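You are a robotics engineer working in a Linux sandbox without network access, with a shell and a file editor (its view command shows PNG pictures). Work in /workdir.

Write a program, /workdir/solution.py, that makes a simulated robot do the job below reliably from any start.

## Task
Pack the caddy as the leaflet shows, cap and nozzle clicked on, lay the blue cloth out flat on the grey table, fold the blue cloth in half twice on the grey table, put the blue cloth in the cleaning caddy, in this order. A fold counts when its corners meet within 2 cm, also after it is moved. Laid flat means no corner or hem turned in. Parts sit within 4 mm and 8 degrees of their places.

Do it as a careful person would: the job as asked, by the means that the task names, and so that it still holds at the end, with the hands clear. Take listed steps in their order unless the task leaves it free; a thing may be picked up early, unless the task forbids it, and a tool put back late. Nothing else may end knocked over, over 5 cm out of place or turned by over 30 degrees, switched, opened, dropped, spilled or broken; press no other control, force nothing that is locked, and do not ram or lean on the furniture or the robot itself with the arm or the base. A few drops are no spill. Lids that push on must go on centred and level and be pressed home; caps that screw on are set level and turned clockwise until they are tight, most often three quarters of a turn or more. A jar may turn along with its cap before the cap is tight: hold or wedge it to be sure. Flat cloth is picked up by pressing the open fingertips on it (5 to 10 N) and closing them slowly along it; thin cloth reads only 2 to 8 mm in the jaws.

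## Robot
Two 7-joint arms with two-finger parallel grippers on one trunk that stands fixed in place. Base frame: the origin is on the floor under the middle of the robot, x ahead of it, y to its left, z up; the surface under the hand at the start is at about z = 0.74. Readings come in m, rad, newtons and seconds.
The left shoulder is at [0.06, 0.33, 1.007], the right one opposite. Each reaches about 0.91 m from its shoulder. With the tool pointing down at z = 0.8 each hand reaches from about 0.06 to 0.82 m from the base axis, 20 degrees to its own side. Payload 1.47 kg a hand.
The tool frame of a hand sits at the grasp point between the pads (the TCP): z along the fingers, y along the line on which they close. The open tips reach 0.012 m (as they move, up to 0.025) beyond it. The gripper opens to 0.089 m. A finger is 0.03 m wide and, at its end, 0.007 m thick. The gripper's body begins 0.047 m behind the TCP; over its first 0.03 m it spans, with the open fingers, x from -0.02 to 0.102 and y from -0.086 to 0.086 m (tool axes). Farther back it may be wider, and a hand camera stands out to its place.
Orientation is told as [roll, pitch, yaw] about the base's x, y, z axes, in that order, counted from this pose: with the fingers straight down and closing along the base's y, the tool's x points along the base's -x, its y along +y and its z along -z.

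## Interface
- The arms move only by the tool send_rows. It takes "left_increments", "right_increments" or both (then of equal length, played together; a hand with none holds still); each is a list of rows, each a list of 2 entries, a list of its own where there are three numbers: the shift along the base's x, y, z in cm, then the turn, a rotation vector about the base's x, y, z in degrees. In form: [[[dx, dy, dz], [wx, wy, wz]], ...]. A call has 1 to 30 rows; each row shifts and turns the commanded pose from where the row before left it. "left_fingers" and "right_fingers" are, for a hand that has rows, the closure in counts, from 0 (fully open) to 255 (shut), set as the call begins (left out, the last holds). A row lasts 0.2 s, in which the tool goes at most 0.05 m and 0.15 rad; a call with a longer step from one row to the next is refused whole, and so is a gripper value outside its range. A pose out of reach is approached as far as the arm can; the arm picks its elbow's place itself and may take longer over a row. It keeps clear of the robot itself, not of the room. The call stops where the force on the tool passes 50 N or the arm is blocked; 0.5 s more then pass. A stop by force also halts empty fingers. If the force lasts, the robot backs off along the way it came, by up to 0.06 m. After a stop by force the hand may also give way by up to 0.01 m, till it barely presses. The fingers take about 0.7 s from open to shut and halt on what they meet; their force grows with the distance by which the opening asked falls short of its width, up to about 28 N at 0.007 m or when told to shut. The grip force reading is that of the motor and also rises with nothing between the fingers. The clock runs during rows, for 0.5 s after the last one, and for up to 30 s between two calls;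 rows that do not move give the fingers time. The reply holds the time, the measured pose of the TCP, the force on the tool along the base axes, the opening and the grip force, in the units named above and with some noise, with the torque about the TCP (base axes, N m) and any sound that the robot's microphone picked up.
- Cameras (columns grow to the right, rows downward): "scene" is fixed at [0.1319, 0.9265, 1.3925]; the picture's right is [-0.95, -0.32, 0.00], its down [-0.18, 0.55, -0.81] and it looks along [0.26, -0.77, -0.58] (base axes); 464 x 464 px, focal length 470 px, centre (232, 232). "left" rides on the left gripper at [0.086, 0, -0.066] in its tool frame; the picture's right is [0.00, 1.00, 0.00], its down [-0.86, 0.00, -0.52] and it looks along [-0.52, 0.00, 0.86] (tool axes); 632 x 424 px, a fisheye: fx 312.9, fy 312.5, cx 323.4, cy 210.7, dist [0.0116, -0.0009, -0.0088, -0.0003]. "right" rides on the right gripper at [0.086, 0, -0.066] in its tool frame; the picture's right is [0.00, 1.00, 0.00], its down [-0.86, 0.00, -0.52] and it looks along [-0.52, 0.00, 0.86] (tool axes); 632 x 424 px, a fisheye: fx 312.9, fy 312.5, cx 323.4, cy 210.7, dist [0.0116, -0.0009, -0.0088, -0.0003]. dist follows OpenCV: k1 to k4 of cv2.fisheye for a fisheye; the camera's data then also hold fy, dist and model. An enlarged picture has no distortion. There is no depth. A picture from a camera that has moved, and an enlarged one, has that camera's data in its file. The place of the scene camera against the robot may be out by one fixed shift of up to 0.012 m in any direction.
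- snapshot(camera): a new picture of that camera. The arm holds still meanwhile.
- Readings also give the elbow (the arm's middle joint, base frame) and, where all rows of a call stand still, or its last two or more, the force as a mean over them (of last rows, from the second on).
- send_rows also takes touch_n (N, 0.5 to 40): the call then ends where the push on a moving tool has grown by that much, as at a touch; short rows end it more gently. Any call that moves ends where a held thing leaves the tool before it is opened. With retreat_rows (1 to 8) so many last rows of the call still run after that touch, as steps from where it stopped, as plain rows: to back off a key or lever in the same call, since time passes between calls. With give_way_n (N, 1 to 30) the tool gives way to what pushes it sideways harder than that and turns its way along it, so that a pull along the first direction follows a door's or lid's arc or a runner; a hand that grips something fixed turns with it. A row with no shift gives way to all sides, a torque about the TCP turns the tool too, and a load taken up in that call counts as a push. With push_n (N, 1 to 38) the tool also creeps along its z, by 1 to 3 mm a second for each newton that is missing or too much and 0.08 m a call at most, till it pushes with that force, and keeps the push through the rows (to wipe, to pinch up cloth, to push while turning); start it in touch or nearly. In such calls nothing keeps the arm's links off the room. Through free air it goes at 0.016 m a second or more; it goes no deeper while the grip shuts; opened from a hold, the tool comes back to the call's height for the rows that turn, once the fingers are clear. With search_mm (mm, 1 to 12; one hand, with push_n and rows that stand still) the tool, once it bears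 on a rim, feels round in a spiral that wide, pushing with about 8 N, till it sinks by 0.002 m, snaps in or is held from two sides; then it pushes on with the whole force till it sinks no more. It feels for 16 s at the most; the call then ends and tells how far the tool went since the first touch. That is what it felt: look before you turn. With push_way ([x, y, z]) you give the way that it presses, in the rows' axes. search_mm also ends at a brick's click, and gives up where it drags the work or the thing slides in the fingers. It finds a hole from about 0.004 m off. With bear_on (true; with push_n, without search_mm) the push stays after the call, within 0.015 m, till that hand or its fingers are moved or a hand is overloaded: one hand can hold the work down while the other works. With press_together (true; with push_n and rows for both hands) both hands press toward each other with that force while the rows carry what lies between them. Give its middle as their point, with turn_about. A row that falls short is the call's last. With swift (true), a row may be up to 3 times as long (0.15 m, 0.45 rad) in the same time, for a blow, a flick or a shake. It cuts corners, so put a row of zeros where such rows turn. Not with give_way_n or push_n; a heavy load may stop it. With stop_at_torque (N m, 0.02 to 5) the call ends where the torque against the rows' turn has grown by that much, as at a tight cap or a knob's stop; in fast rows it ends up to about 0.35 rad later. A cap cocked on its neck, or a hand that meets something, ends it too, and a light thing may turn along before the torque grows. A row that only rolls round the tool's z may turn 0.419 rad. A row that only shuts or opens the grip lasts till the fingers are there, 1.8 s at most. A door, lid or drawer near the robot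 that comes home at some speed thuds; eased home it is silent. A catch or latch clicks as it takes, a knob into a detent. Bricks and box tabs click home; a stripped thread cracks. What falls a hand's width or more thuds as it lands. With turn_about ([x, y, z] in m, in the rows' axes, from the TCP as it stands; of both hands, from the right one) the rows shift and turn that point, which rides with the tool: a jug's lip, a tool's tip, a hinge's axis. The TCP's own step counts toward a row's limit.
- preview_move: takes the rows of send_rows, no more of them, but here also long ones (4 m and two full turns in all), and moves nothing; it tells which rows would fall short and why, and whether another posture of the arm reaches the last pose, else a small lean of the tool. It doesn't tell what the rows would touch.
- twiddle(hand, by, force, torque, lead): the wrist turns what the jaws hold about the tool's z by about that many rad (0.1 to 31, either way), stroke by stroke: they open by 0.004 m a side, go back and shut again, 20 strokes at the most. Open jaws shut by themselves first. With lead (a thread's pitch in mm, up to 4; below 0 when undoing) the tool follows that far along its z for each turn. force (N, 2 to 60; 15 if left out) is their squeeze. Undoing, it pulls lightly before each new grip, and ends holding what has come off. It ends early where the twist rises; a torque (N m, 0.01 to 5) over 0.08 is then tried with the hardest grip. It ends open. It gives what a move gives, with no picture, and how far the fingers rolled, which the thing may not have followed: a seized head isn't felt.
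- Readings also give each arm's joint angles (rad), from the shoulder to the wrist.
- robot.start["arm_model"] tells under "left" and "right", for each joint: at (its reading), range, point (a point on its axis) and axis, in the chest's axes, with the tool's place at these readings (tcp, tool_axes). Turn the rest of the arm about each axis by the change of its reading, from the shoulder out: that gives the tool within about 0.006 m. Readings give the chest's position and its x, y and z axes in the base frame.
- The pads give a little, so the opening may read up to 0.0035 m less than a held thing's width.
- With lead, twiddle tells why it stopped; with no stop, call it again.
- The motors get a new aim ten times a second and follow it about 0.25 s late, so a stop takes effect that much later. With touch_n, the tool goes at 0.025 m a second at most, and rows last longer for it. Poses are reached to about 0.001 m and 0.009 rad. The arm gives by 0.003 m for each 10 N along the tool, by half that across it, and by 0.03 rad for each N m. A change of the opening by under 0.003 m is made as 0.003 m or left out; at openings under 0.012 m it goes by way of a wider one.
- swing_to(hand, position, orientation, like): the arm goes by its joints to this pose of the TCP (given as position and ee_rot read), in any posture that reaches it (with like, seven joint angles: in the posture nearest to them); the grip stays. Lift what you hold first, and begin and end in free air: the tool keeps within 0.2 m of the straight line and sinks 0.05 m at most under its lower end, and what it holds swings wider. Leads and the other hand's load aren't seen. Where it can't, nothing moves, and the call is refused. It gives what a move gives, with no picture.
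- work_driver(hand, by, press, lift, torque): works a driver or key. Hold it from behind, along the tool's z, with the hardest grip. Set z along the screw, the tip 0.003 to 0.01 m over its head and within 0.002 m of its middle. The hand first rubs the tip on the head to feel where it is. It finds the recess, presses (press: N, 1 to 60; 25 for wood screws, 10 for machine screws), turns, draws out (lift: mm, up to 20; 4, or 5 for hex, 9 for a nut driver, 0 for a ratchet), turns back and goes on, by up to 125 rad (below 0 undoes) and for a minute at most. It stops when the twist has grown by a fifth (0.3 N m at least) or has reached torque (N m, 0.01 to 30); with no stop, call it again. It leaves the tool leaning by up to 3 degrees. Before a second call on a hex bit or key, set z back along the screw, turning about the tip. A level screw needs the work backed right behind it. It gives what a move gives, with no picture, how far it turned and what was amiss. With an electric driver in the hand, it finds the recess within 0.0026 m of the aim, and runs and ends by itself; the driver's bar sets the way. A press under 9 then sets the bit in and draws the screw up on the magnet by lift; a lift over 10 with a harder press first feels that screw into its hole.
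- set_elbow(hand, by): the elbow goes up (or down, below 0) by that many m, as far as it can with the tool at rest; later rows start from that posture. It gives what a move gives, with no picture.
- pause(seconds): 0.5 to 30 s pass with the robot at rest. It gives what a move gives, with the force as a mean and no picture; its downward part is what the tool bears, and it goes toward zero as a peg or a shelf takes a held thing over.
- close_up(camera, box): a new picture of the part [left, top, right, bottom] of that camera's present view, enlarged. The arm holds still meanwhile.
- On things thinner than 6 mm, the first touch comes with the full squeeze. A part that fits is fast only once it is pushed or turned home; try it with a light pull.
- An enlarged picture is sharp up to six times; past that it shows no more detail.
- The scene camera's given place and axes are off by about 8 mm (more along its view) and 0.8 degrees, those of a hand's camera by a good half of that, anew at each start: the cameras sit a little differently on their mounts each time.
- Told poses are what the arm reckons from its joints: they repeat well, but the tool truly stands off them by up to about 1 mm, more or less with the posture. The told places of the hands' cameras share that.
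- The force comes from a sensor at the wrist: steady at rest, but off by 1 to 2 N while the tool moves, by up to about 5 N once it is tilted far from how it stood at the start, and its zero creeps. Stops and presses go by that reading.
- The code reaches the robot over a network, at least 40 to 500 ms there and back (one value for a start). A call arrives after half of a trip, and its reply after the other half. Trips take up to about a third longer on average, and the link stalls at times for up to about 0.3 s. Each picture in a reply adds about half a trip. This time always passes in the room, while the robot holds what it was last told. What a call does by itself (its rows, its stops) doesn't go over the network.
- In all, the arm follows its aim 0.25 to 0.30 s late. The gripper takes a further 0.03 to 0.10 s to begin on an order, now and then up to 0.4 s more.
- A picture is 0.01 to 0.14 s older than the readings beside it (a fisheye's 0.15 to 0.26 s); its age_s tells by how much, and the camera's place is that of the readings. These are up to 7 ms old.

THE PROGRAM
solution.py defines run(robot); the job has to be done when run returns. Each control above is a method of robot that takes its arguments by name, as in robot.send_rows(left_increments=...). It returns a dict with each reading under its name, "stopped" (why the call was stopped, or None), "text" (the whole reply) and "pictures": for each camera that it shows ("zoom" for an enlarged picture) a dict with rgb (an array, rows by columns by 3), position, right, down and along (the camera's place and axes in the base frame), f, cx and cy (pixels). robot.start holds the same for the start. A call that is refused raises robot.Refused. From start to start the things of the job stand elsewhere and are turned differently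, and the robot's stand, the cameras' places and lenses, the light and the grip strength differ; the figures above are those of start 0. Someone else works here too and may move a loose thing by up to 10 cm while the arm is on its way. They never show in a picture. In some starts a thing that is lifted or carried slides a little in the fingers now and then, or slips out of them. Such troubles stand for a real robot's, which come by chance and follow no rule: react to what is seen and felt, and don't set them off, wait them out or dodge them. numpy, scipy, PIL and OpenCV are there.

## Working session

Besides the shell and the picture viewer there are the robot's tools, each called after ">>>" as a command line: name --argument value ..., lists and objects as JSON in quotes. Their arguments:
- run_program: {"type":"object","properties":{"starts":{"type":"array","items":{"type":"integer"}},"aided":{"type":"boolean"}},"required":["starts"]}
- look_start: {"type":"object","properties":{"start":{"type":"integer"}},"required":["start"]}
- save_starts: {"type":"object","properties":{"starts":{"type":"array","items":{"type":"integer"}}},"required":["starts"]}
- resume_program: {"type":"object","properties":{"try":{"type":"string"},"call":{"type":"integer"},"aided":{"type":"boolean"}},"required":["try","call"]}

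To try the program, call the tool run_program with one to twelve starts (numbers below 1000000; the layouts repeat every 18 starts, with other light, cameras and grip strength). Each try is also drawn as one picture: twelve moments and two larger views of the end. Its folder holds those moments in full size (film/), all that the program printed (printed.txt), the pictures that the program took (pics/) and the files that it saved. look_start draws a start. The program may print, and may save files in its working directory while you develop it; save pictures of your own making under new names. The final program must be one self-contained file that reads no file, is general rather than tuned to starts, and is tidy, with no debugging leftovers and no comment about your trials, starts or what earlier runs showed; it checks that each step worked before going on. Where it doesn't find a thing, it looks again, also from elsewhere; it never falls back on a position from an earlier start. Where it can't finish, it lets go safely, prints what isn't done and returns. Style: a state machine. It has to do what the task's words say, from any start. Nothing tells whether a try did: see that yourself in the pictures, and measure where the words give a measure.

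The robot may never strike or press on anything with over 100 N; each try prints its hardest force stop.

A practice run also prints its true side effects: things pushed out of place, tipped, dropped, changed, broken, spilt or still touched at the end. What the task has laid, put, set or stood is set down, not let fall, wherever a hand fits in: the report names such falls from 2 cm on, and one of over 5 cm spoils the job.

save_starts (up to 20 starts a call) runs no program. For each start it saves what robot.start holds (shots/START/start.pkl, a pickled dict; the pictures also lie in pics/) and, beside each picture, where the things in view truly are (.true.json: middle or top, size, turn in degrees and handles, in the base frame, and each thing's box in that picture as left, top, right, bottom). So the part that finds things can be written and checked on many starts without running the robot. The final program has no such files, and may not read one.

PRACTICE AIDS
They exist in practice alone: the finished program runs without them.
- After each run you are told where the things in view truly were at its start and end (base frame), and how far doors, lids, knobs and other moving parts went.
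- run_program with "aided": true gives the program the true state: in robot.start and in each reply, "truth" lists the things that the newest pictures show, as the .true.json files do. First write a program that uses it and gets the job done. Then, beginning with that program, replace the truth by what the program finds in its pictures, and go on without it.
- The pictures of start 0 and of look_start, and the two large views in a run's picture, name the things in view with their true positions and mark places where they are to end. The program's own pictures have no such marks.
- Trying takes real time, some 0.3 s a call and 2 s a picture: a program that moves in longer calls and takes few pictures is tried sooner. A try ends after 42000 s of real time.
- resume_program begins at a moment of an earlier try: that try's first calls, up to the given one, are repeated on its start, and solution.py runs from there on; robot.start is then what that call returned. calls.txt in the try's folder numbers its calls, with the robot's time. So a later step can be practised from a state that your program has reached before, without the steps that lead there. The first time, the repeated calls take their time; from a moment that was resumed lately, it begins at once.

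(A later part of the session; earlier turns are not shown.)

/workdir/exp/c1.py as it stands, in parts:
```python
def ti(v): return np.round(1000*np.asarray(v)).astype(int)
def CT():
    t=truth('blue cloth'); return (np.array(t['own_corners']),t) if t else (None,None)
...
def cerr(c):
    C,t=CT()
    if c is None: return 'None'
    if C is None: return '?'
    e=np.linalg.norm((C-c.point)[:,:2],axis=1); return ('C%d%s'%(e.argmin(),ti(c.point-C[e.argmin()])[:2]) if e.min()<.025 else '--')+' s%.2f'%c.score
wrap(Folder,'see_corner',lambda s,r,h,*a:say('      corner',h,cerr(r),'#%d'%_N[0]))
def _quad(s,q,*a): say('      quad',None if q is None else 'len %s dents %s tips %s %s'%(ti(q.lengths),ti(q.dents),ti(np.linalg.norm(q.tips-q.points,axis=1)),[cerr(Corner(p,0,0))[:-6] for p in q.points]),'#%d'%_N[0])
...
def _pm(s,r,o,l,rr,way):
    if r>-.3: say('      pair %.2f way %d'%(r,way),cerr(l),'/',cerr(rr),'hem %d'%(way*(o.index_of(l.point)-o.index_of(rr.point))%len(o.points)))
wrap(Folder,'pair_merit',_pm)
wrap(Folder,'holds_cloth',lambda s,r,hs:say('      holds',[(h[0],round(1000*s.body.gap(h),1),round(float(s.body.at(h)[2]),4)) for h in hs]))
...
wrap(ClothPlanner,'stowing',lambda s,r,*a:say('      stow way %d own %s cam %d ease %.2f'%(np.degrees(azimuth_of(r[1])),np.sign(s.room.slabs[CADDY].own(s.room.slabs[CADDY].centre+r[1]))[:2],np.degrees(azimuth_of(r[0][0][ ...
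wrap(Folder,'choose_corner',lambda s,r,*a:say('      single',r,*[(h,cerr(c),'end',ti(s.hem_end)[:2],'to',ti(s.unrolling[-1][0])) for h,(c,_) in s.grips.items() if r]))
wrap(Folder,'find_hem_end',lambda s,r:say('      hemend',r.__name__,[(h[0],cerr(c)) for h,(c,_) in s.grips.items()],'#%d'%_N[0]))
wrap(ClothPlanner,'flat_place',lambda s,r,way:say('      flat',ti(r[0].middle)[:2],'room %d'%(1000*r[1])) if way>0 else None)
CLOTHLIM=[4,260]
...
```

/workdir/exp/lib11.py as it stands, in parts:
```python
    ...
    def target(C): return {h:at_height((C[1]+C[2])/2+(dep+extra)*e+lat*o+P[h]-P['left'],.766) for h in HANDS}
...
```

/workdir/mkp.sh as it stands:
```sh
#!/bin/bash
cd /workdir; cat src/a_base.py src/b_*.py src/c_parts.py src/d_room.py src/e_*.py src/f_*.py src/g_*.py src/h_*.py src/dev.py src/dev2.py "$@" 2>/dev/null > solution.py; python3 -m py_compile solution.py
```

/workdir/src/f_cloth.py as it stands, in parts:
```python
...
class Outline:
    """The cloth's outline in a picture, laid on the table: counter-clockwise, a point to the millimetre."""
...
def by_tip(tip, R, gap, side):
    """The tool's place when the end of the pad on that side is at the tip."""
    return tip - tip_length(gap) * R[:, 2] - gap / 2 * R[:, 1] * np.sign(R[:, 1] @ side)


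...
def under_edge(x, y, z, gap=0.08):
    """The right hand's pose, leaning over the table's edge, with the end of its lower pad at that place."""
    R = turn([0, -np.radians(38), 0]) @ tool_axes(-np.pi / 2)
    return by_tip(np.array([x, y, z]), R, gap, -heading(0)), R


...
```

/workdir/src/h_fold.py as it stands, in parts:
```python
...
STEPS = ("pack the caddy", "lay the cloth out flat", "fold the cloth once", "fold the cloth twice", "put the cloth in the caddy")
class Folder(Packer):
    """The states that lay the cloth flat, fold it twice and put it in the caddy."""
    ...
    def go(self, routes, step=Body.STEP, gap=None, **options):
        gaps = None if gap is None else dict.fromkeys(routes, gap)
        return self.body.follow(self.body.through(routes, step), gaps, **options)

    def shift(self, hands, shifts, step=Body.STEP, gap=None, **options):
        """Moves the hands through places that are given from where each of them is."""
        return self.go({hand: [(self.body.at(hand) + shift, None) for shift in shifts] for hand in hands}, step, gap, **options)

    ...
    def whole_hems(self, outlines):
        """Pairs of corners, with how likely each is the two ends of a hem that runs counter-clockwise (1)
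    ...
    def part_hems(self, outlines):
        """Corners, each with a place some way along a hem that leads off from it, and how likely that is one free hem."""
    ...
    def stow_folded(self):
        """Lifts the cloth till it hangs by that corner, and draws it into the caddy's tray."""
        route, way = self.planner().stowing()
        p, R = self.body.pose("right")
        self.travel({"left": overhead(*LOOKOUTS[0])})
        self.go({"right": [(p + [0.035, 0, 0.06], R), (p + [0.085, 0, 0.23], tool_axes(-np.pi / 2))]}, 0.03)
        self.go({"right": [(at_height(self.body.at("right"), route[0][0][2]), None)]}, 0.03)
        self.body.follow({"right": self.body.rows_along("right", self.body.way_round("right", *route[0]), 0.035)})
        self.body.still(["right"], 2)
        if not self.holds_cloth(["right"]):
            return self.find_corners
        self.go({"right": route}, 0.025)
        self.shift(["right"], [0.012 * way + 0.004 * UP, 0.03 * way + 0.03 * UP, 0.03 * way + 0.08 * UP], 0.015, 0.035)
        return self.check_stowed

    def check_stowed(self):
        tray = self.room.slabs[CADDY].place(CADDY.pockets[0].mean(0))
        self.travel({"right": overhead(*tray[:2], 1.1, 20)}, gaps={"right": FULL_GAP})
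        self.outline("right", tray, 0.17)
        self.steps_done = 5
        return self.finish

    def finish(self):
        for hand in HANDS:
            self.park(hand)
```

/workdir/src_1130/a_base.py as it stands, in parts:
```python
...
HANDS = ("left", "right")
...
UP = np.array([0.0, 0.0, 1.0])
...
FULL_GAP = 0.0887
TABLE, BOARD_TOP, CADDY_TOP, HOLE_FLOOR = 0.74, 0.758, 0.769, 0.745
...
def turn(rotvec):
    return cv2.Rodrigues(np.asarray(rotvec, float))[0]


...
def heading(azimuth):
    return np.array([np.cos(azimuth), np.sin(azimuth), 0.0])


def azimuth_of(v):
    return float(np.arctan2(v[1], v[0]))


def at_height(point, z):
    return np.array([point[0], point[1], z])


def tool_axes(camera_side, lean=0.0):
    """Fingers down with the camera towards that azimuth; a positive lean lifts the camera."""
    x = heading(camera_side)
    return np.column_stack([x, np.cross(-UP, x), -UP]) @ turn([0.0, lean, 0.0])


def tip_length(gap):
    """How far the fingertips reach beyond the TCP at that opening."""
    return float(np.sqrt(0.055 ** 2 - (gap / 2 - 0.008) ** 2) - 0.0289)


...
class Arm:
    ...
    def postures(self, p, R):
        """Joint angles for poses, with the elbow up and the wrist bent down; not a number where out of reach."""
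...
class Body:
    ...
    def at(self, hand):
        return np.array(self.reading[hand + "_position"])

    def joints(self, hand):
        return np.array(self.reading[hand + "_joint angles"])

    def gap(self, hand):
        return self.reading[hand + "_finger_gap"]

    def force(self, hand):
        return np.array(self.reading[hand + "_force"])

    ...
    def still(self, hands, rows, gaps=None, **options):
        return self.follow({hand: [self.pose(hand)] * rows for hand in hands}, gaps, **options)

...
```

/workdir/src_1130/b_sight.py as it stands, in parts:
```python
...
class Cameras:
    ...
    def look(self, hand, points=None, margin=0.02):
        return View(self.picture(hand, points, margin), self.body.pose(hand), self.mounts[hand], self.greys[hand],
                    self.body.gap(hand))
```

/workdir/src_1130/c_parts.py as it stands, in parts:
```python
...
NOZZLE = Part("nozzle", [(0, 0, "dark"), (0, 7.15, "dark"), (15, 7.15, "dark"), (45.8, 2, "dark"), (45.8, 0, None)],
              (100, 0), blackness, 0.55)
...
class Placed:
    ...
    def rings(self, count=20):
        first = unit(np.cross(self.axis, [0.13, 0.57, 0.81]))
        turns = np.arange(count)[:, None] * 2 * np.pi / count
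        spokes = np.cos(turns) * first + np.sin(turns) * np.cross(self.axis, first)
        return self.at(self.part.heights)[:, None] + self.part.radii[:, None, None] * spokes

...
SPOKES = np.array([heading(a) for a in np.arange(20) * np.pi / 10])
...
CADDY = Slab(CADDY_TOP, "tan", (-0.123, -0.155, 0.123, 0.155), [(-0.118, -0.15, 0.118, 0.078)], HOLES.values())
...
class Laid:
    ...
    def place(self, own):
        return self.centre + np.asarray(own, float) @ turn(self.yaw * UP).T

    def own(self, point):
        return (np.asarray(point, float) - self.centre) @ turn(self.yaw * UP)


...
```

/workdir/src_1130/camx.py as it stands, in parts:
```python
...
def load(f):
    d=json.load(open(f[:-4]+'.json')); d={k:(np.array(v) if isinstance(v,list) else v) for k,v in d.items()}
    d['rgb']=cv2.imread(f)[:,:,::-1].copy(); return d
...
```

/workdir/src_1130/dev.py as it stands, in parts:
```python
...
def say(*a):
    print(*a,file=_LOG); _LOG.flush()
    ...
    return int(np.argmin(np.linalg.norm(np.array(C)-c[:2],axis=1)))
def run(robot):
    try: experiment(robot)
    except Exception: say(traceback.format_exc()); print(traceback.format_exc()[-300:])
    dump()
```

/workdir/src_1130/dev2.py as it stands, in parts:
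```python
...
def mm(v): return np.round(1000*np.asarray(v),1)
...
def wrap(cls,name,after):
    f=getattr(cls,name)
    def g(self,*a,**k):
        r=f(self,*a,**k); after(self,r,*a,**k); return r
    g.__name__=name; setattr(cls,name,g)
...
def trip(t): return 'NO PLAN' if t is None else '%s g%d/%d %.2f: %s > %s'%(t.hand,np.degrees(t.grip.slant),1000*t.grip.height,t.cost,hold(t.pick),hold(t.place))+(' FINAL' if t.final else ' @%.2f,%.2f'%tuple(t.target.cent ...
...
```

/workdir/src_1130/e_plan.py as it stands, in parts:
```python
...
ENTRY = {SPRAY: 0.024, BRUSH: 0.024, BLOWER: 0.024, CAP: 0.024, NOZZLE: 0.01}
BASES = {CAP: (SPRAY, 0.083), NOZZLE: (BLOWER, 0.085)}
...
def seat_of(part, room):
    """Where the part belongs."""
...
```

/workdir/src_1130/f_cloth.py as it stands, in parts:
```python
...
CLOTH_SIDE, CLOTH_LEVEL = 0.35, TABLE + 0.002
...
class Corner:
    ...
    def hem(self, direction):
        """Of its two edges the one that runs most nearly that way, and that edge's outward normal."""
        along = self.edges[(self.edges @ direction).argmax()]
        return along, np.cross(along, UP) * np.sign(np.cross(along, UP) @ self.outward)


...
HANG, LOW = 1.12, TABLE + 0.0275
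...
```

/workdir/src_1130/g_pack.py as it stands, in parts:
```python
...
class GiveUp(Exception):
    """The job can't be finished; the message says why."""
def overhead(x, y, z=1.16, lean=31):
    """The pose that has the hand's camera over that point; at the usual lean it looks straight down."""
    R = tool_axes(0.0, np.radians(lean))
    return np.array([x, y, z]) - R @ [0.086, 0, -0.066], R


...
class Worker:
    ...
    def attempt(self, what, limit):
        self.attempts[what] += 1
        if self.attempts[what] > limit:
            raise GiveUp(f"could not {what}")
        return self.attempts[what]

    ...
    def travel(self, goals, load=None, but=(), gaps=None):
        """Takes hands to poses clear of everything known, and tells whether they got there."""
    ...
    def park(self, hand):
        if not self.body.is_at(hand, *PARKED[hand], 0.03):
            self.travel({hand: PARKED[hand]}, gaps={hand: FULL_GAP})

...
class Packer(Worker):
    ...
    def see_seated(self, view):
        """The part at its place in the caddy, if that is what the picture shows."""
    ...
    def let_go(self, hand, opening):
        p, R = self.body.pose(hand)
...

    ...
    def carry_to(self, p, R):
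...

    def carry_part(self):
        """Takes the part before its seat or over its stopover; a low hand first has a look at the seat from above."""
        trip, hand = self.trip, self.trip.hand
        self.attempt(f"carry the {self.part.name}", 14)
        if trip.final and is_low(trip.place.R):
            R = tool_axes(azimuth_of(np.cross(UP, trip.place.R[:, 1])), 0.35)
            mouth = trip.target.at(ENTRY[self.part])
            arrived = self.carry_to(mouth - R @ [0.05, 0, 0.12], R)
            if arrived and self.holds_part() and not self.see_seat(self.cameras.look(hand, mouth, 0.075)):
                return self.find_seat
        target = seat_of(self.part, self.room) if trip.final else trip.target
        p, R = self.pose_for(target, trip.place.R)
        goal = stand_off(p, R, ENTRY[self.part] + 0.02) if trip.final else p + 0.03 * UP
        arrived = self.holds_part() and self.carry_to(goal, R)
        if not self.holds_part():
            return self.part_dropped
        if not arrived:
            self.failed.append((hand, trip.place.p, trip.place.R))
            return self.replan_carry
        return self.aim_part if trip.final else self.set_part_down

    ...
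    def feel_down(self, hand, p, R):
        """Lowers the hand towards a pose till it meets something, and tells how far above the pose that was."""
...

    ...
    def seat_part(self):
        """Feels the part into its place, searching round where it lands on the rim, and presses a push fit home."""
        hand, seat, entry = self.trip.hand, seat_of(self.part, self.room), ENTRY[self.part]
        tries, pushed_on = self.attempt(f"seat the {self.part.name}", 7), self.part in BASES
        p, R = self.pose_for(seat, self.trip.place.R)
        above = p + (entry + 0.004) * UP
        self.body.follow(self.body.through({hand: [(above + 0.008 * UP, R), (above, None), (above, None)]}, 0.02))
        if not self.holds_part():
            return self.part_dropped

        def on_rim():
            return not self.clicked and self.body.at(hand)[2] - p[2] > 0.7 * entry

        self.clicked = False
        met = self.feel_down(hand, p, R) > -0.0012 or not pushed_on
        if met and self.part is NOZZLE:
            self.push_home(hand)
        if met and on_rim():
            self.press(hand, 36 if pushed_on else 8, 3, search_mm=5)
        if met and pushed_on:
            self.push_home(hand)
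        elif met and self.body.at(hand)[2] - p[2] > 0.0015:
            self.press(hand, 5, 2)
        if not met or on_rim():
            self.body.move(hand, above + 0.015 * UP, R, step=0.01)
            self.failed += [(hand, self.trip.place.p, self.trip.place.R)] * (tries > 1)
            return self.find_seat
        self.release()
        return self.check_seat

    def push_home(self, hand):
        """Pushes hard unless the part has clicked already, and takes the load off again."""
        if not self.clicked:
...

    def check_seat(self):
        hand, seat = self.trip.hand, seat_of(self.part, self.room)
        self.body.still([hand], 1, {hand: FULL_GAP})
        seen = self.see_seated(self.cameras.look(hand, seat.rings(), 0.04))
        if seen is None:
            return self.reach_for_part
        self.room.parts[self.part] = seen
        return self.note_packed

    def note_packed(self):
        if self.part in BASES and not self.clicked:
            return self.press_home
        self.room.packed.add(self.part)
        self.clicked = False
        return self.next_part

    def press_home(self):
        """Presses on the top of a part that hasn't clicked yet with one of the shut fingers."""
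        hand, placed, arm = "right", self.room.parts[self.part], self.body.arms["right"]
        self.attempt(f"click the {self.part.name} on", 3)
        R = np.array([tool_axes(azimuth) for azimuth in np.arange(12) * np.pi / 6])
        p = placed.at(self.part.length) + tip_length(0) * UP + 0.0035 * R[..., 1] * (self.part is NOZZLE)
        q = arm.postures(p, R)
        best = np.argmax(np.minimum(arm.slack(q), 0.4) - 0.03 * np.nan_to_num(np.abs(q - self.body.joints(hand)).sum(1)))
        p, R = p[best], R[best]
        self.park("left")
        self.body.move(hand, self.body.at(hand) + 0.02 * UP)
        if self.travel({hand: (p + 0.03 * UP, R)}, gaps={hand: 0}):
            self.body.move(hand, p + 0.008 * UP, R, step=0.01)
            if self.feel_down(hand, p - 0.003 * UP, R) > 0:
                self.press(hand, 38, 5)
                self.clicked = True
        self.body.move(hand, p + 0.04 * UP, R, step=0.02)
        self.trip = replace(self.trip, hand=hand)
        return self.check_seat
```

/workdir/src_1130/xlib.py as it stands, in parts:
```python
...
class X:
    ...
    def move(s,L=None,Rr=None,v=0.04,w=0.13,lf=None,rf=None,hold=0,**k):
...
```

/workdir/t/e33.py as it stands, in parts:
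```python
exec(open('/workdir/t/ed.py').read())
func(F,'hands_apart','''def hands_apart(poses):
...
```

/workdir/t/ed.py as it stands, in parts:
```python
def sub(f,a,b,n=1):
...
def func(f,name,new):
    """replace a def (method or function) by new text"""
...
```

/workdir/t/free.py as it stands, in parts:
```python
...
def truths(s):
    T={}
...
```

```bash
cd /workdir; cat > t/e34.py <<'EOF'
exec(open('/workdir/t/ed.py').read())
sub(G,'''            R = tool_axes(azimuth_of(np.cross(UP, trip.place.R[:, 1])), 0.35)
            mouth = trip.target.at(ENTRY[self.part])
            arrived = self.carry_to(mouth - R @ [0.05, 0, 0.12], R)
''','''            R = np.array([tool_axes(azimuth_of(np.cross(UP, trip.place.R[:, 1])), lean) for lean in (0.35, 0.1, -0.15, -0.35)])
            mouth, arm = trip.target.at(ENTRY[self.part]), self.body.arms[hand]
            p = mouth - R @ [0.05, 0, 0.12]
            steepest = np.minimum(arm.slack(arm.postures(p, R)), 0.08).argmax()
            arrived = self.carry_to(p[steepest], R[steepest])
''')
func(G,'check_seat','''    def check_seat(self):
        """Looks whether the part is in its place; for a push fit it is the click that counts."""
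        hand, seat = self.trip.hand, seat_of(self.part, self.room)
        self.body.still([hand], 1, {hand: FULL_GAP})
        seen = self.see_seated(self.cameras.look(hand, seat.rings(), 0.04))
        if seen is None and self.part not in BASES:
            return self.reach_for_part
        self.room.parts[self.part] = seen or seat_of(self.part, self.room)
        return self.note_packed
''')
func(G,'press_home','''    def press_home(self):
        """Sets a part that hasn't clicked yet upright between the pads, from two sides, and presses on its top."""
        hand, seat, arm = "right", seat_of(self.part, self.room), self.body.arms["right"]
        self.attempt(f"click the {self.part.name} on", 4)
        R = np.array([tool_axes(azimuth) for azimuth in np.arange(12) * np.pi / 6])
        width = 2 * self.part.radius
        p = seat.at(0.006) + tip_length(width) * UP
        slack = arm.slack(arm.postures(np.array([p] * 12), R))
        best = np.argmax(np.min([np.roll(slack, by) for by in range(4)], axis=0))
        self.park("left")
        self.body.move(hand, self.body.at(hand) + 0.02 * UP)
        if not self.travel({hand: (p + 0.06 * UP, R[best])}, gaps={hand: width + 0.03}):
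            return self.reach_for_part
        for turned in (R[best], R[best - 3]):
            self.body.move(hand, p + 0.06 * UP, turned)
            self.body.move(hand, p, turned, step=0.005, touch_n=4)
            self.body.still([hand], 1, {hand: 0})
            is_there = abs(self.body.gap(hand) - width) < 0.004
            self.let_go(hand, width + 0.03)
            if not is_there:
                return self.reach_for_part
        p = seat.at(self.part.length) + tip_length(0) * UP + 0.0035 * turned[:, 1] * (self.part is NOZZLE)
        self.body.move(hand, p + 0.025 * UP, gap=0, step=0.002)
        if self.feel_down(hand, p - 0.003 * UP, turned) > 0:
            self.push_home(hand)
            self.clicked |= abs(self.body.at(hand)[2] - p[2]) < 0.0015
        self.body.move(hand, p + 0.04 * UP, turned, step=0.02)
        self.trip = replace(self.trip, hand=hand)
        return self.check_seat
''')
func(H,'check_stowed','''    def check_stowed(self):
        """Looks whether the cloth lies within the tray and still has its folded size."""
        caddy = self.room.slabs[CADDY]
        tray = caddy.place(CADDY.pockets[0].mean(0))
        self.travel({"right": overhead(*tray[:2], 1.1, 20)}, gaps={"right": FULL_GAP})
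        outline = Outline(self.cameras.look("right", tray + 0.17 * SPOKES, 0.0), HOLE_FLOOR + 0.008)
        beyond = np.abs([caddy.own(point) - CADDY.pockets[0].mean(0) for point in outline.points[::10]]) - np.ptp(CADDY.pockets[0], axis=0) / 2
        if outline.area < 0.7 * (CLOTH_SIDE / 2) ** 2 or beyond[:, :2].max() > 0.015:
            raise GiveUp("the cloth doesn't lie within the caddy's tray")
        self.steps_done = 5
        return self.finish
''')
open(H,'a').write('''
    def let_everything_go(self):
        """Lowers what the hands hold till it rests on something, opens them and takes them clear."""
        for hand in (hand for hand in HANDS if 0.0008 < self.body.gap(hand) < 0.055 and self.body.grips(hand)):
            self.body.move(hand, at_height(self.body.at(hand), LOW), step=0.01, touch_n=3)
            self.let_go(hand, FULL_GAP)
        self.finish()
''')
sub(A,'''    def force(self, hand):''','''    def grips(self, hand):
        return self.reading[hand + "_grip_force"] > 12

    def force(self, hand):''')
open('/workdir/src/i_run.py','w').write('''

def run(robot):
    job = Folder(robot)
    state = job.look_round
    try:
        while state is not None:
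            state = state()
    except (GiveUp, robot.Refused) as reason:
        job.let_everything_go()
        print(f"Stopped: {reason}. Not done: {'; '.join(STEPS[job.steps_done:])}.")
''')
sub('/workdir/mkp.sh','src/h_*.py','src/h_*.py src/i_run.py')
c='/workdir/exp/c1.py'; s=open(c).read().split('\n')
s=[l for l in s if not any(k in l for k in ("'see_corner'","def _pm","if r>-.3: say('      pair","'pair_merit'","'choose_corner'","'find_hem_end'","'flat_place'"))]
open(c,'w').write('\n'.join(s)+'''wrap(Folder,'see_pinch',lambda s,r,h,*a:say('      pinch',h,cerr(r),'#%d'%_N[0]))
def _ch(s,r,pl,o):
    al=sorted([*s.whole_hems(o),*s.part_hems(o)],key=lambda h:-h[0])
    say('      choose',r.__name__,[(h[0],cerr(p),'' if p.at_corner else 'P') for h,p in s.pinches.items()],*(['out %d'%np.degrees(azimuth_of(s.hem.out)),ti(s.hem.middle)[:2]] if s.hem else []),'#%d'%_N[0],'top',*['%.2f/%d %s %s;'%(m,w,cerr(p['left'])[:2],cerr(p['right'])[:2]) for m,w,p,_ in al[:3]])
wrap(Folder,'choose_hem',_ch)
wrap(Folder,'see_overhang',lambda s,r,e:say('      overhang',None if r is None else ti(r)[:2],'expected',ti(e)[:2],'tip',ti(s.body.at('right')-under_edge(.197,0,.72)[0]),'C',ti(CT()[0]).tolist() if CT()[0] is not None else '','#%d'%_N[0]))
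''')
EOF
python t/e34.py
cat > exp/m2.py <<'EOF'
def experiment(robot):
    j=Folder(robot); b=j.body; j.park('left')
    for y in (0.0,0.08):
        j.travel({'right':under_edge(.197,y,.82)},gaps={'right':.08})
        for tag,pts in (('in',[(.19,.755),(.191,.735),(.197,.72),(.197,.72)]),('deep',[(.197,.716),(.197,.716)]),('up',[(.197,.722),(.1975,.743),(.208,.7445),(.208,.7445)])):
            r=j.go({'right':[under_edge(x,y,z) for x,z in pts]},.02 if tag=='in' else .005); say(y,tag,mm(b.at('right')-under_edge(pts[-1][0],y,pts[-1][1])[0]),b.force('right'),b.joints('right'))
        for g in(.055,.035,.018,0): j.go({'right':[under_edge(.208,y,.7445,max(g,.006))]},gap=g); say(g,mm(b.at('right')-under_edge(.208,y,.7445,max(g,.006))[0]),b.force('right'),b.gap('right'))
        j.shift(['right'],[.1*UP])
EOF
./mkp.sh exp/c1.py exp/m2.py
```

```text
(no output)
```

>>> run_program --starts '[7]' --aided true

```text
start 7: the program ran to its end; ended at 45 s after 20 calls; force stops 1, the hardest at 50 N; side effects: none; picture: runs/031_start7/film.png
truly, at the start (base frame, m): cleaning caddy middle [0.426, -0.499, 0.755], turned 35.0 degrees; screen spray middle [0.435, 0.359, 0.811], turned 170.0 degrees; keyboard brush middle [0.53, 0.314, 0.802], turned -101.0 degrees; air blower middle [0.678, 0.253, 0.805], turned 65.0 degrees; spray cap middle [0.376, 0.33, 0.773], turned -13.0 degrees; blower nozzle middle [0.601, 0.265, 0.764], turned 72.0 degrees; blue cloth middle [0.484, -0.026, 0.759], its own corners [[0.514, 0.082, 0.741], [0.456, -0.024, 0.741], [0.409, -0.156, 0.741], [0.592, 0.017, 0.744]], 27% lying open; grey table top [0.595, -0.085, 0.74], turned 90.0 degrees; cleaning caddy top [0.447, -0.529, 0.745], turned 35.0 degrees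; parts board middle [0.53, 0.314, 0.753], turned -101.0 degrees; teal t-shirt middle [0.813, -0.485, 0.776], its own corners (two of the hem, then the upper outer ends) [[0.734, -0.49, 0.745], [0.806, -0.482, 0.745], [0.863, -0.584, 0.745], [0.758, -0.409, 0.745]], the middle of its top edge [0.897, -0.508, 0.749], 20% lying open; returns basket middle [0.81, -0.495, 0.76], turned -90.0 degrees
truly, at the end (base frame, m): cleaning caddy middle [0.426, -0.499, 0.755], turned 35.0 degrees; screen spray middle [0.435, 0.359, 0.811], turned 170.0 degrees; keyboard brush middle [0.53, 0.314, 0.802], turned -101.0 degrees; air blower middle [0.678, 0.253, 0.805], turned 65.0 degrees; spray cap middle [0.376, 0.33, 0.773], turned -13.0 degrees; blower nozzle middle [0.601, 0.265, 0.764], turned 72.0 degrees; blue cloth middle [0.484, -0.026, 0.759], its own corners [[0.514, 0.082, 0.741], [0.456, -0.024, 0.741], [0.409, -0.156, 0.741], [0.592, 0.017, 0.744]], 27% lying open; grey table top [0.595, -0.085, 0.74], turned 90.0 degrees; cleaning caddy top [0.447, -0.529, 0.745], turned 35.0 degrees; parts board middle [0.53, 0.314, 0.753], turned -101.0 degrees
```

```bash
cd /workdir; cut -c1-260 runs/031_start7/log.txt
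```

```text
   #4 send_rows TEXT right hand out of reach, approached as far as the arm can: row 7 (row 7: the arm would meet the robot's body; short by 0.006 m and 0.0 rad)
0.0 in [-2.4  0.9  6.4] [-1.9 -1.3 -0.4] [ 1.754  0.166 -0.37   2.621 -1.244  0.63  -2.189]
   #5 send_rows TEXT right hand out of reach, approached as far as the arm can: row 1 (row 1: the arm would meet the robot's body; short by 0.004 m and 0.0 rad)
0.0 deep [-2.6  0.8 10.5] [-2.  -1.3 -0.3] [ 1.754  0.164 -0.37   2.623 -1.244  0.63  -2.19 ]
0.0 up [-2.5  0.8  3.7] [-2.  -1.3 -0.4] [ 1.73   0.084 -0.374  2.635 -1.216  0.663 -2.278]
0.055 [-0.4 -0.8 -0.8] [-2.  -1.3 -0.5] 0.0547
0.035 [0.6 0.2 0.9] [-2.  -1.2 -0.2] 0.0348
0.018 [-0.2  0.1  0.1] [-2.  -1.3 -0.3] 0.0181
0 [-0.1 -0.  -0.8] [-1.9 -1.3 -0.3] 0.0
   #13 send_rows TEXT right hand out of reach, approached as far as the arm can: row 7 (row 7: the arm would meet the robot's body; short by 0.006 m and 0.0 rad)
0.08 in [-2.4  0.7  5.8] [-2.1 -1.3 -0.3] [ 1.843  0.358 -0.419  2.374 -1.03   0.618 -2.349]
   #14 send_rows TEXT right hand out of reach, approached as far as the arm can: row 1 (row 1: the arm would meet the robot's body; short by 0.003 m and 0.0 rad)
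0.08 deep [-2.7  0.6 10. ] [-2.2 -1.3 -0.3] [ 1.843  0.358 -0.419  2.374 -1.03   0.616 -2.349]
   #15 send_rows TEXT right hand out of reach, approached as far as the arm can: row 1 (row 1: the arm would meet the robot's body; short by 0.003 m and 0.0 rad)
0.08 up [-12.3  -0.2 -21. ] [-2.4 -1.5 -0.4] [ 1.84   0.363 -0.421  2.374 -1.035  0.611 -2.344]
0.055 [-9.3 -0.8 -5.4] [-15.8  -2.4 -12.6] 0.0583
0.035 [-7.9 -0.6 -4.1] [-26.9  -3.3 -24.2] 0.0416
0.018 [-7.5 -1.1 -3.1] [-37.7  -4.6 -30.4] 0.0264
   #19 send_rows STOP stopped in row 1 (right hand): the force on the tool passed its limit at 50 N (the readings are from after the
0 [-4.3 -0.5  0.6] [-2.8 -1.4 -0.6] 0.034
```

```bash
cd /workdir; cat > exp/m2.py <<'EOF'
import re
def ue(x,y,z,gap,lean):
    R=turn([0,-np.radians(lean),0])@tool_axes(-np.pi/2); return by_tip(np.array([x,y,z]),R,gap,-heading(0)),R
def experiment(robot):
    j=Folder(robot); b=j.body; j.park('left')
    for gap in(.08,.05):
      for lean in(30,38,46,52):
        j.travel({'right':ue(.19,.04,.79,gap,lean)},gaps={'right':gap}); b.still(['right'],2,{'right':gap}); out=[]
        for x in(.178,.184,.189,.194,.198):
            p0=b.at('right'); p1=ue(x,.04,.7505,gap,lean)[0]
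            rows=[[(100*(p1-p0)).tolist(),[0,0,0]]]+[[[0,0,-.15],[0,0,0]]]*28
            t=robot.preview_move(right_increments=rows)['text']; m=re.search(r'rows? (\d+)',t)
            if x==.178 and lean==30: say(t[:400])
            out.append('%.3f:%s'%(x,'%.4f'%(.7505-.0015*(int(m.group(1))-2)) if m else 'free'))
        say(gap,lean,*out,b.joints('right'))
EOF
./mkp.sh exp/c1.py exp/m2.py; for s in 2 5 8 13 16; do grep -h "SPREAD" runs/030_start$s/log.txt | head -1 | sed 's/.*SPREAD/SPREAD/' | cut -c1-150; done
```

```text
SPREAD xy 16 3d 27 [[-8, -1, 1], [4, 3, 21], [8, -3, 23], [-5, 1, 0]] at [272 -28 741]
SPREAD xy 6 3d 14 [[-2, -1, 2], [-3, 2, 12], [2, 0, 14], [3, 0, 0]] at [292 -56 741]
SPREAD xy 9 3d 17 [[-2, 3, 2], [-3, -3, 13], [3, -5, 15], [0, 4, 0]] at [282 -51 741]
SPREAD xy 4 3d 12 [[0, -2, 2], [0, 2, 12], [2, 1, 12], [-1, 0, 0]] at [263 -27 741]
SPREAD xy 6 3d 16 [[-2, 0, 3], [0, 0, 13], [4, -2, 15], [-1, 2, 0]] at [290 -60 741]
```

>>> run_program --starts '[7]'

```text
start 7: the program ran to its end; ended at 65 s after 58 calls; force stops 0; side effects: none; picture: runs/032_start7/film.png
truly, at the start (base frame, m): cleaning caddy middle [0.426, -0.499, 0.755], turned 35.0 degrees; screen spray middle [0.435, 0.359, 0.811], turned 170.0 degrees; keyboard brush middle [0.53, 0.314, 0.802], turned -101.0 degrees; air blower middle [0.678, 0.253, 0.805], turned 65.0 degrees; spray cap middle [0.376, 0.33, 0.773], turned -13.0 degrees; blower nozzle middle [0.601, 0.265, 0.764], turned 72.0 degrees; blue cloth middle [0.484, -0.026, 0.759], its own corners [[0.514, 0.082, 0.741], [0.456, -0.024, 0.741], [0.409, -0.156, 0.741], [0.592, 0.017, 0.744]], 27% lying open; grey table top [0.595, -0.085, 0.74], turned 90.0 degrees; cleaning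 caddy top [0.447, -0.529, 0.745], turned 35.0 degrees; parts board middle [0.53, 0.314, 0.753], turned -101.0 degrees; teal t-shirt middle [0.813, -0.485, 0.776], its own corners (two of the hem, then the upper outer ends) [[0.734, -0.49, 0.745], [0.806, -0.482, 0.745], [0.863, -0.584, 0.745], [0.758, -0.409, 0.745]], the middle of its top edge [0.897, -0.508, 0.749], 20% lying open; returns basket middle [0.81, -0.495, 0.76], turned -90.0 degrees
truly, at the end (base frame, m): cleaning caddy middle [0.426, -0.499, 0.755], turned 35.0 degrees; screen spray middle [0.435, 0.359, 0.811], turned 170.0 degrees; keyboard brush middle [0.53, 0.314, 0.802], turned -101.0 degrees; air blower middle [0.678, 0.253, 0.805], turned 65.0 degrees; spray cap middle [0.376, 0.33, 0.773], turned -13.0 degrees; blower nozzle middle [0.601, 0.265, 0.764], turned 72.0 degrees; blue cloth middle [0.484, -0.026, 0.759], its own corners [[0.514, 0.082, 0.741], [0.456, -0.024, 0.741], [0.409, -0.156, 0.741], [0.592, 0.017, 0.744]], 27% lying open; grey table top [0.595, -0.085, 0.74], turned 90.0 degrees; cleaning caddy top [0.447, -0.529, 0.745], turned 35.0 degrees; parts board middle [0.53, 0.314, 0.753], turned -101.0 degrees
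```

```bash
cd /workdir; cut -c1-400 runs/032_start7/log.txt
```

```text
every row is in reach
0.08 30 0.178:free 0.184:free 0.189:free 0.194:free 0.198:free [ 1.815  0.016 -0.457  2.541 -0.888  0.677 -2.618]
0.08 38 0.178:free 0.184:free 0.189:free 0.194:free 0.198:free [ 1.881  0.04  -0.438  2.532 -1.019  0.773 -2.442]
0.08 46 0.178:free 0.184:free 0.189:free 0.194:free 0.198:free [ 1.894  0.091 -0.353  2.512 -1.101  0.899 -2.292]
0.08 52 0.178:free 0.184:free 0.189:free 0.194:free 0.198:free [ 1.878  0.127 -0.269  2.501 -1.141  0.997 -2.204]
every row is in reach
0.05 30 0.178:free 0.184:free 0.189:free 0.194:free 0.198:free [ 1.878  0.012 -0.475  2.548 -0.88   0.686 -2.587]
0.05 38 0.178:free 0.184:free 0.189:free 0.194:free 0.198:free [ 1.908  0.047 -0.415  2.532 -0.991  0.794 -2.412]
0.05 46 0.178:free 0.184:free 0.189:free 0.194:free 0.198:free [ 1.89   0.103 -0.302  2.512 -1.08   0.916 -2.265]
0.05 52 0.178:free 0.184:free 0.189:free 0.194:free 0.198:free [ 1.998  0.161 -0.346  2.492 -1.108  0.993 -2.18 ]
```

```bash
cd /workdir; cat > exp/m2.py <<'EOF'
def ue(x,y,z,gap,lean):
    R=turn([0,-np.radians(lean),0])@tool_axes(-np.pi/2); return by_tip(np.array([x,y,z]),R,gap,-heading(0)),R
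def experiment(robot):
    j=Folder(robot); b=j.body; j.park('left')
    for gap,lean in((.08,30),(.08,38),(.08,48),(.05,38),(.05,48)):
        j.travel({'right':ue(.19,.04,.79,gap,lean)},gaps={'right':gap}); b.still(['right'],2,{'right':gap}); out=[]
        for x in(.182,.189,.194,.198):
            j.go({'right':[ue(x,.04,.756,gap,lean)]*2},.02); j.go({'right':[ue(x,.04,.714,gap,lean)]},.003,touch_n=5)
            out.append(mm(b.at('right')-ue(0,.04,0,gap,lean)[0])[[0,2]]); j.shift(['right'],[[-.002,0,.025]],.01)
        print(gap,lean,*out)
EOF
./mkp.sh exp/c1.py exp/m2.py
```

```text
(no output)
```

>>> run_program --starts '[7]' --aided true

```text
start 7: the program ran to its end; ended at 161 s after 72 calls; force stops 0; side effects: none; picture: runs/033_start7/film.png
truly, at the start (base frame, m): cleaning caddy middle [0.426, -0.499, 0.755], turned 35.0 degrees; screen spray middle [0.435, 0.359, 0.811], turned 170.0 degrees; keyboard brush middle [0.53, 0.314, 0.802], turned -101.0 degrees; air blower middle [0.678, 0.253, 0.805], turned 65.0 degrees; spray cap middle [0.376, 0.33, 0.773], turned -13.0 degrees; blower nozzle middle [0.601, 0.265, 0.764], turned 72.0 degrees; blue cloth middle [0.484, -0.026, 0.759], its own corners [[0.514, 0.082, 0.741], [0.456, -0.024, 0.741], [0.409, -0.156, 0.741], [0.592, 0.017, 0.744]], 27% lying open; grey table top [0.595, -0.085, 0.74], turned 90.0 degrees; cleaning caddy top [0.447, -0.529, 0.745], turned 35.0 degrees; parts board middle [0.53, 0.314, 0.753], turned -101.0 degrees; teal t-shirt middle [0.813, -0.485, 0.776], its own corners (two of the hem, then the upper outer ends) [[0.734, -0.49, 0.745], [0.806, -0.482, 0.745], [0.863, -0.584, 0.745], [0.758, -0.409, 0.745]], the middle of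 its top edge [0.897, -0.508, 0.749], 20% lying open; returns basket middle [0.81, -0.495, 0.76], turned -90.0 degrees
truly, at the end (base frame, m): cleaning caddy middle [0.426, -0.499, 0.755], turned 35.0 degrees; screen spray middle [0.435, 0.359, 0.811], turned 170.0 degrees; keyboard brush middle [0.53, 0.314, 0.802], turned -101.0 degrees; air blower middle [0.678, 0.253, 0.805], turned 65.0 degrees; spray cap middle [0.376, 0.33, 0.773], turned -13.0 degrees; blower nozzle middle [0.601, 0.265, 0.764], turned 72.0 degrees; blue cloth middle [0.484, -0.026, 0.759], its own corners [[0.514, 0.082, 0.741], [0.456, -0.024, 0.741], [0.409, -0.156, 0.741], [0.592, 0.017, 0.744]], 27% lying open; grey table top [0.595, -0.085, 0.74], turned 90.0 degrees; cleaning caddy top [0.447, -0.529, 0.745], turned 35.0 degrees; parts board middle [0.53, 0.314, 0.753], turned -101.0 degrees
0.08 30 [181.7 738.6] [188.7 727.6] [194.4 717. ] [196.3 735.1]
0.08 38 [181.7 741.9] [189.3 732.5] [194.  726.1] [196.  738.5]
0.08 48 [181.6 745. ] [189.4 738.3] [194.8 734. ] [196.  739.3]
0.05 38 [182.4 741.3] [188.6 732.9] [193.8 726.3] [196.1 739.5]
0.05 48 [182.4 744.3] [188.8 739.4] [194.2 733.7] [196.1 739.7]
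```

```bash
cd /workdir; head -8 runs/033_start7/printed.txt | cut -c1-200; grep -c "would meet" runs/033_start7/log.txt; grep -v "would meet" runs/033_start7/log.txt | cut -c1-200 | head
```

```text
0.08 30 [181.7 738.6] [188.7 727.6] [194.4 717. ] [196.3 735.1]
0.08 38 [181.7 741.9] [189.3 732.5] [194.  726.1] [196.  738.5]
0.08 48 [181.6 745. ] [189.4 738.3] [194.8 734. ] [196.  739.3]
0.05 38 [182.4 741.3] [188.6 732.9] [193.8 726.3] [196.1 739.5]
0.05 48 [182.4 744.3] [188.8 739.4] [194.2 733.7] [196.1 739.7]
4
   #15 send_rows STOP stopped in row 9 (right hand): the force on the tool changed by as much as was asked; the commanded pose now l
   #29 send_rows STOP stopped in row 8 (right hand): the force on the tool changed by as much as was asked; the commanded pose now l
   #43 send_rows STOP stopped in row 8 (right hand): the force on the tool changed by as much as was asked; the commanded pose now l
   #57 send_rows STOP stopped in row 8 (right hand): the force on the tool changed by as much as was asked; the commanded pose now l
   #71 send_rows STOP stopped in row 8 (right hand): the force on the tool changed by as much as was asked; the commanded pose now l
```

```bash
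cd /workdir; python - <<'EOF'
__name__='x'; exec(open('/workdir/t/free.py').read())
for s in range(18):
    t=truths(s)['grey table']; print(s,t['centre'],t.get('size'),end=' | ')
import pickle
print()
for c in pickle.load(open('/workdir/runs/033_start7/calls.pkl','rb')):
    if c[3].get('stopped'): print(c[0],c[3]['right_position'],c[3]['right_ee_rot'],c[3]['right_force'],c[3]['right_moment'])
EOF
```

```text
Traceback (most recent call last):
  File "<stdin>", line 3, in <module>
KeyError: 'grey table'
```

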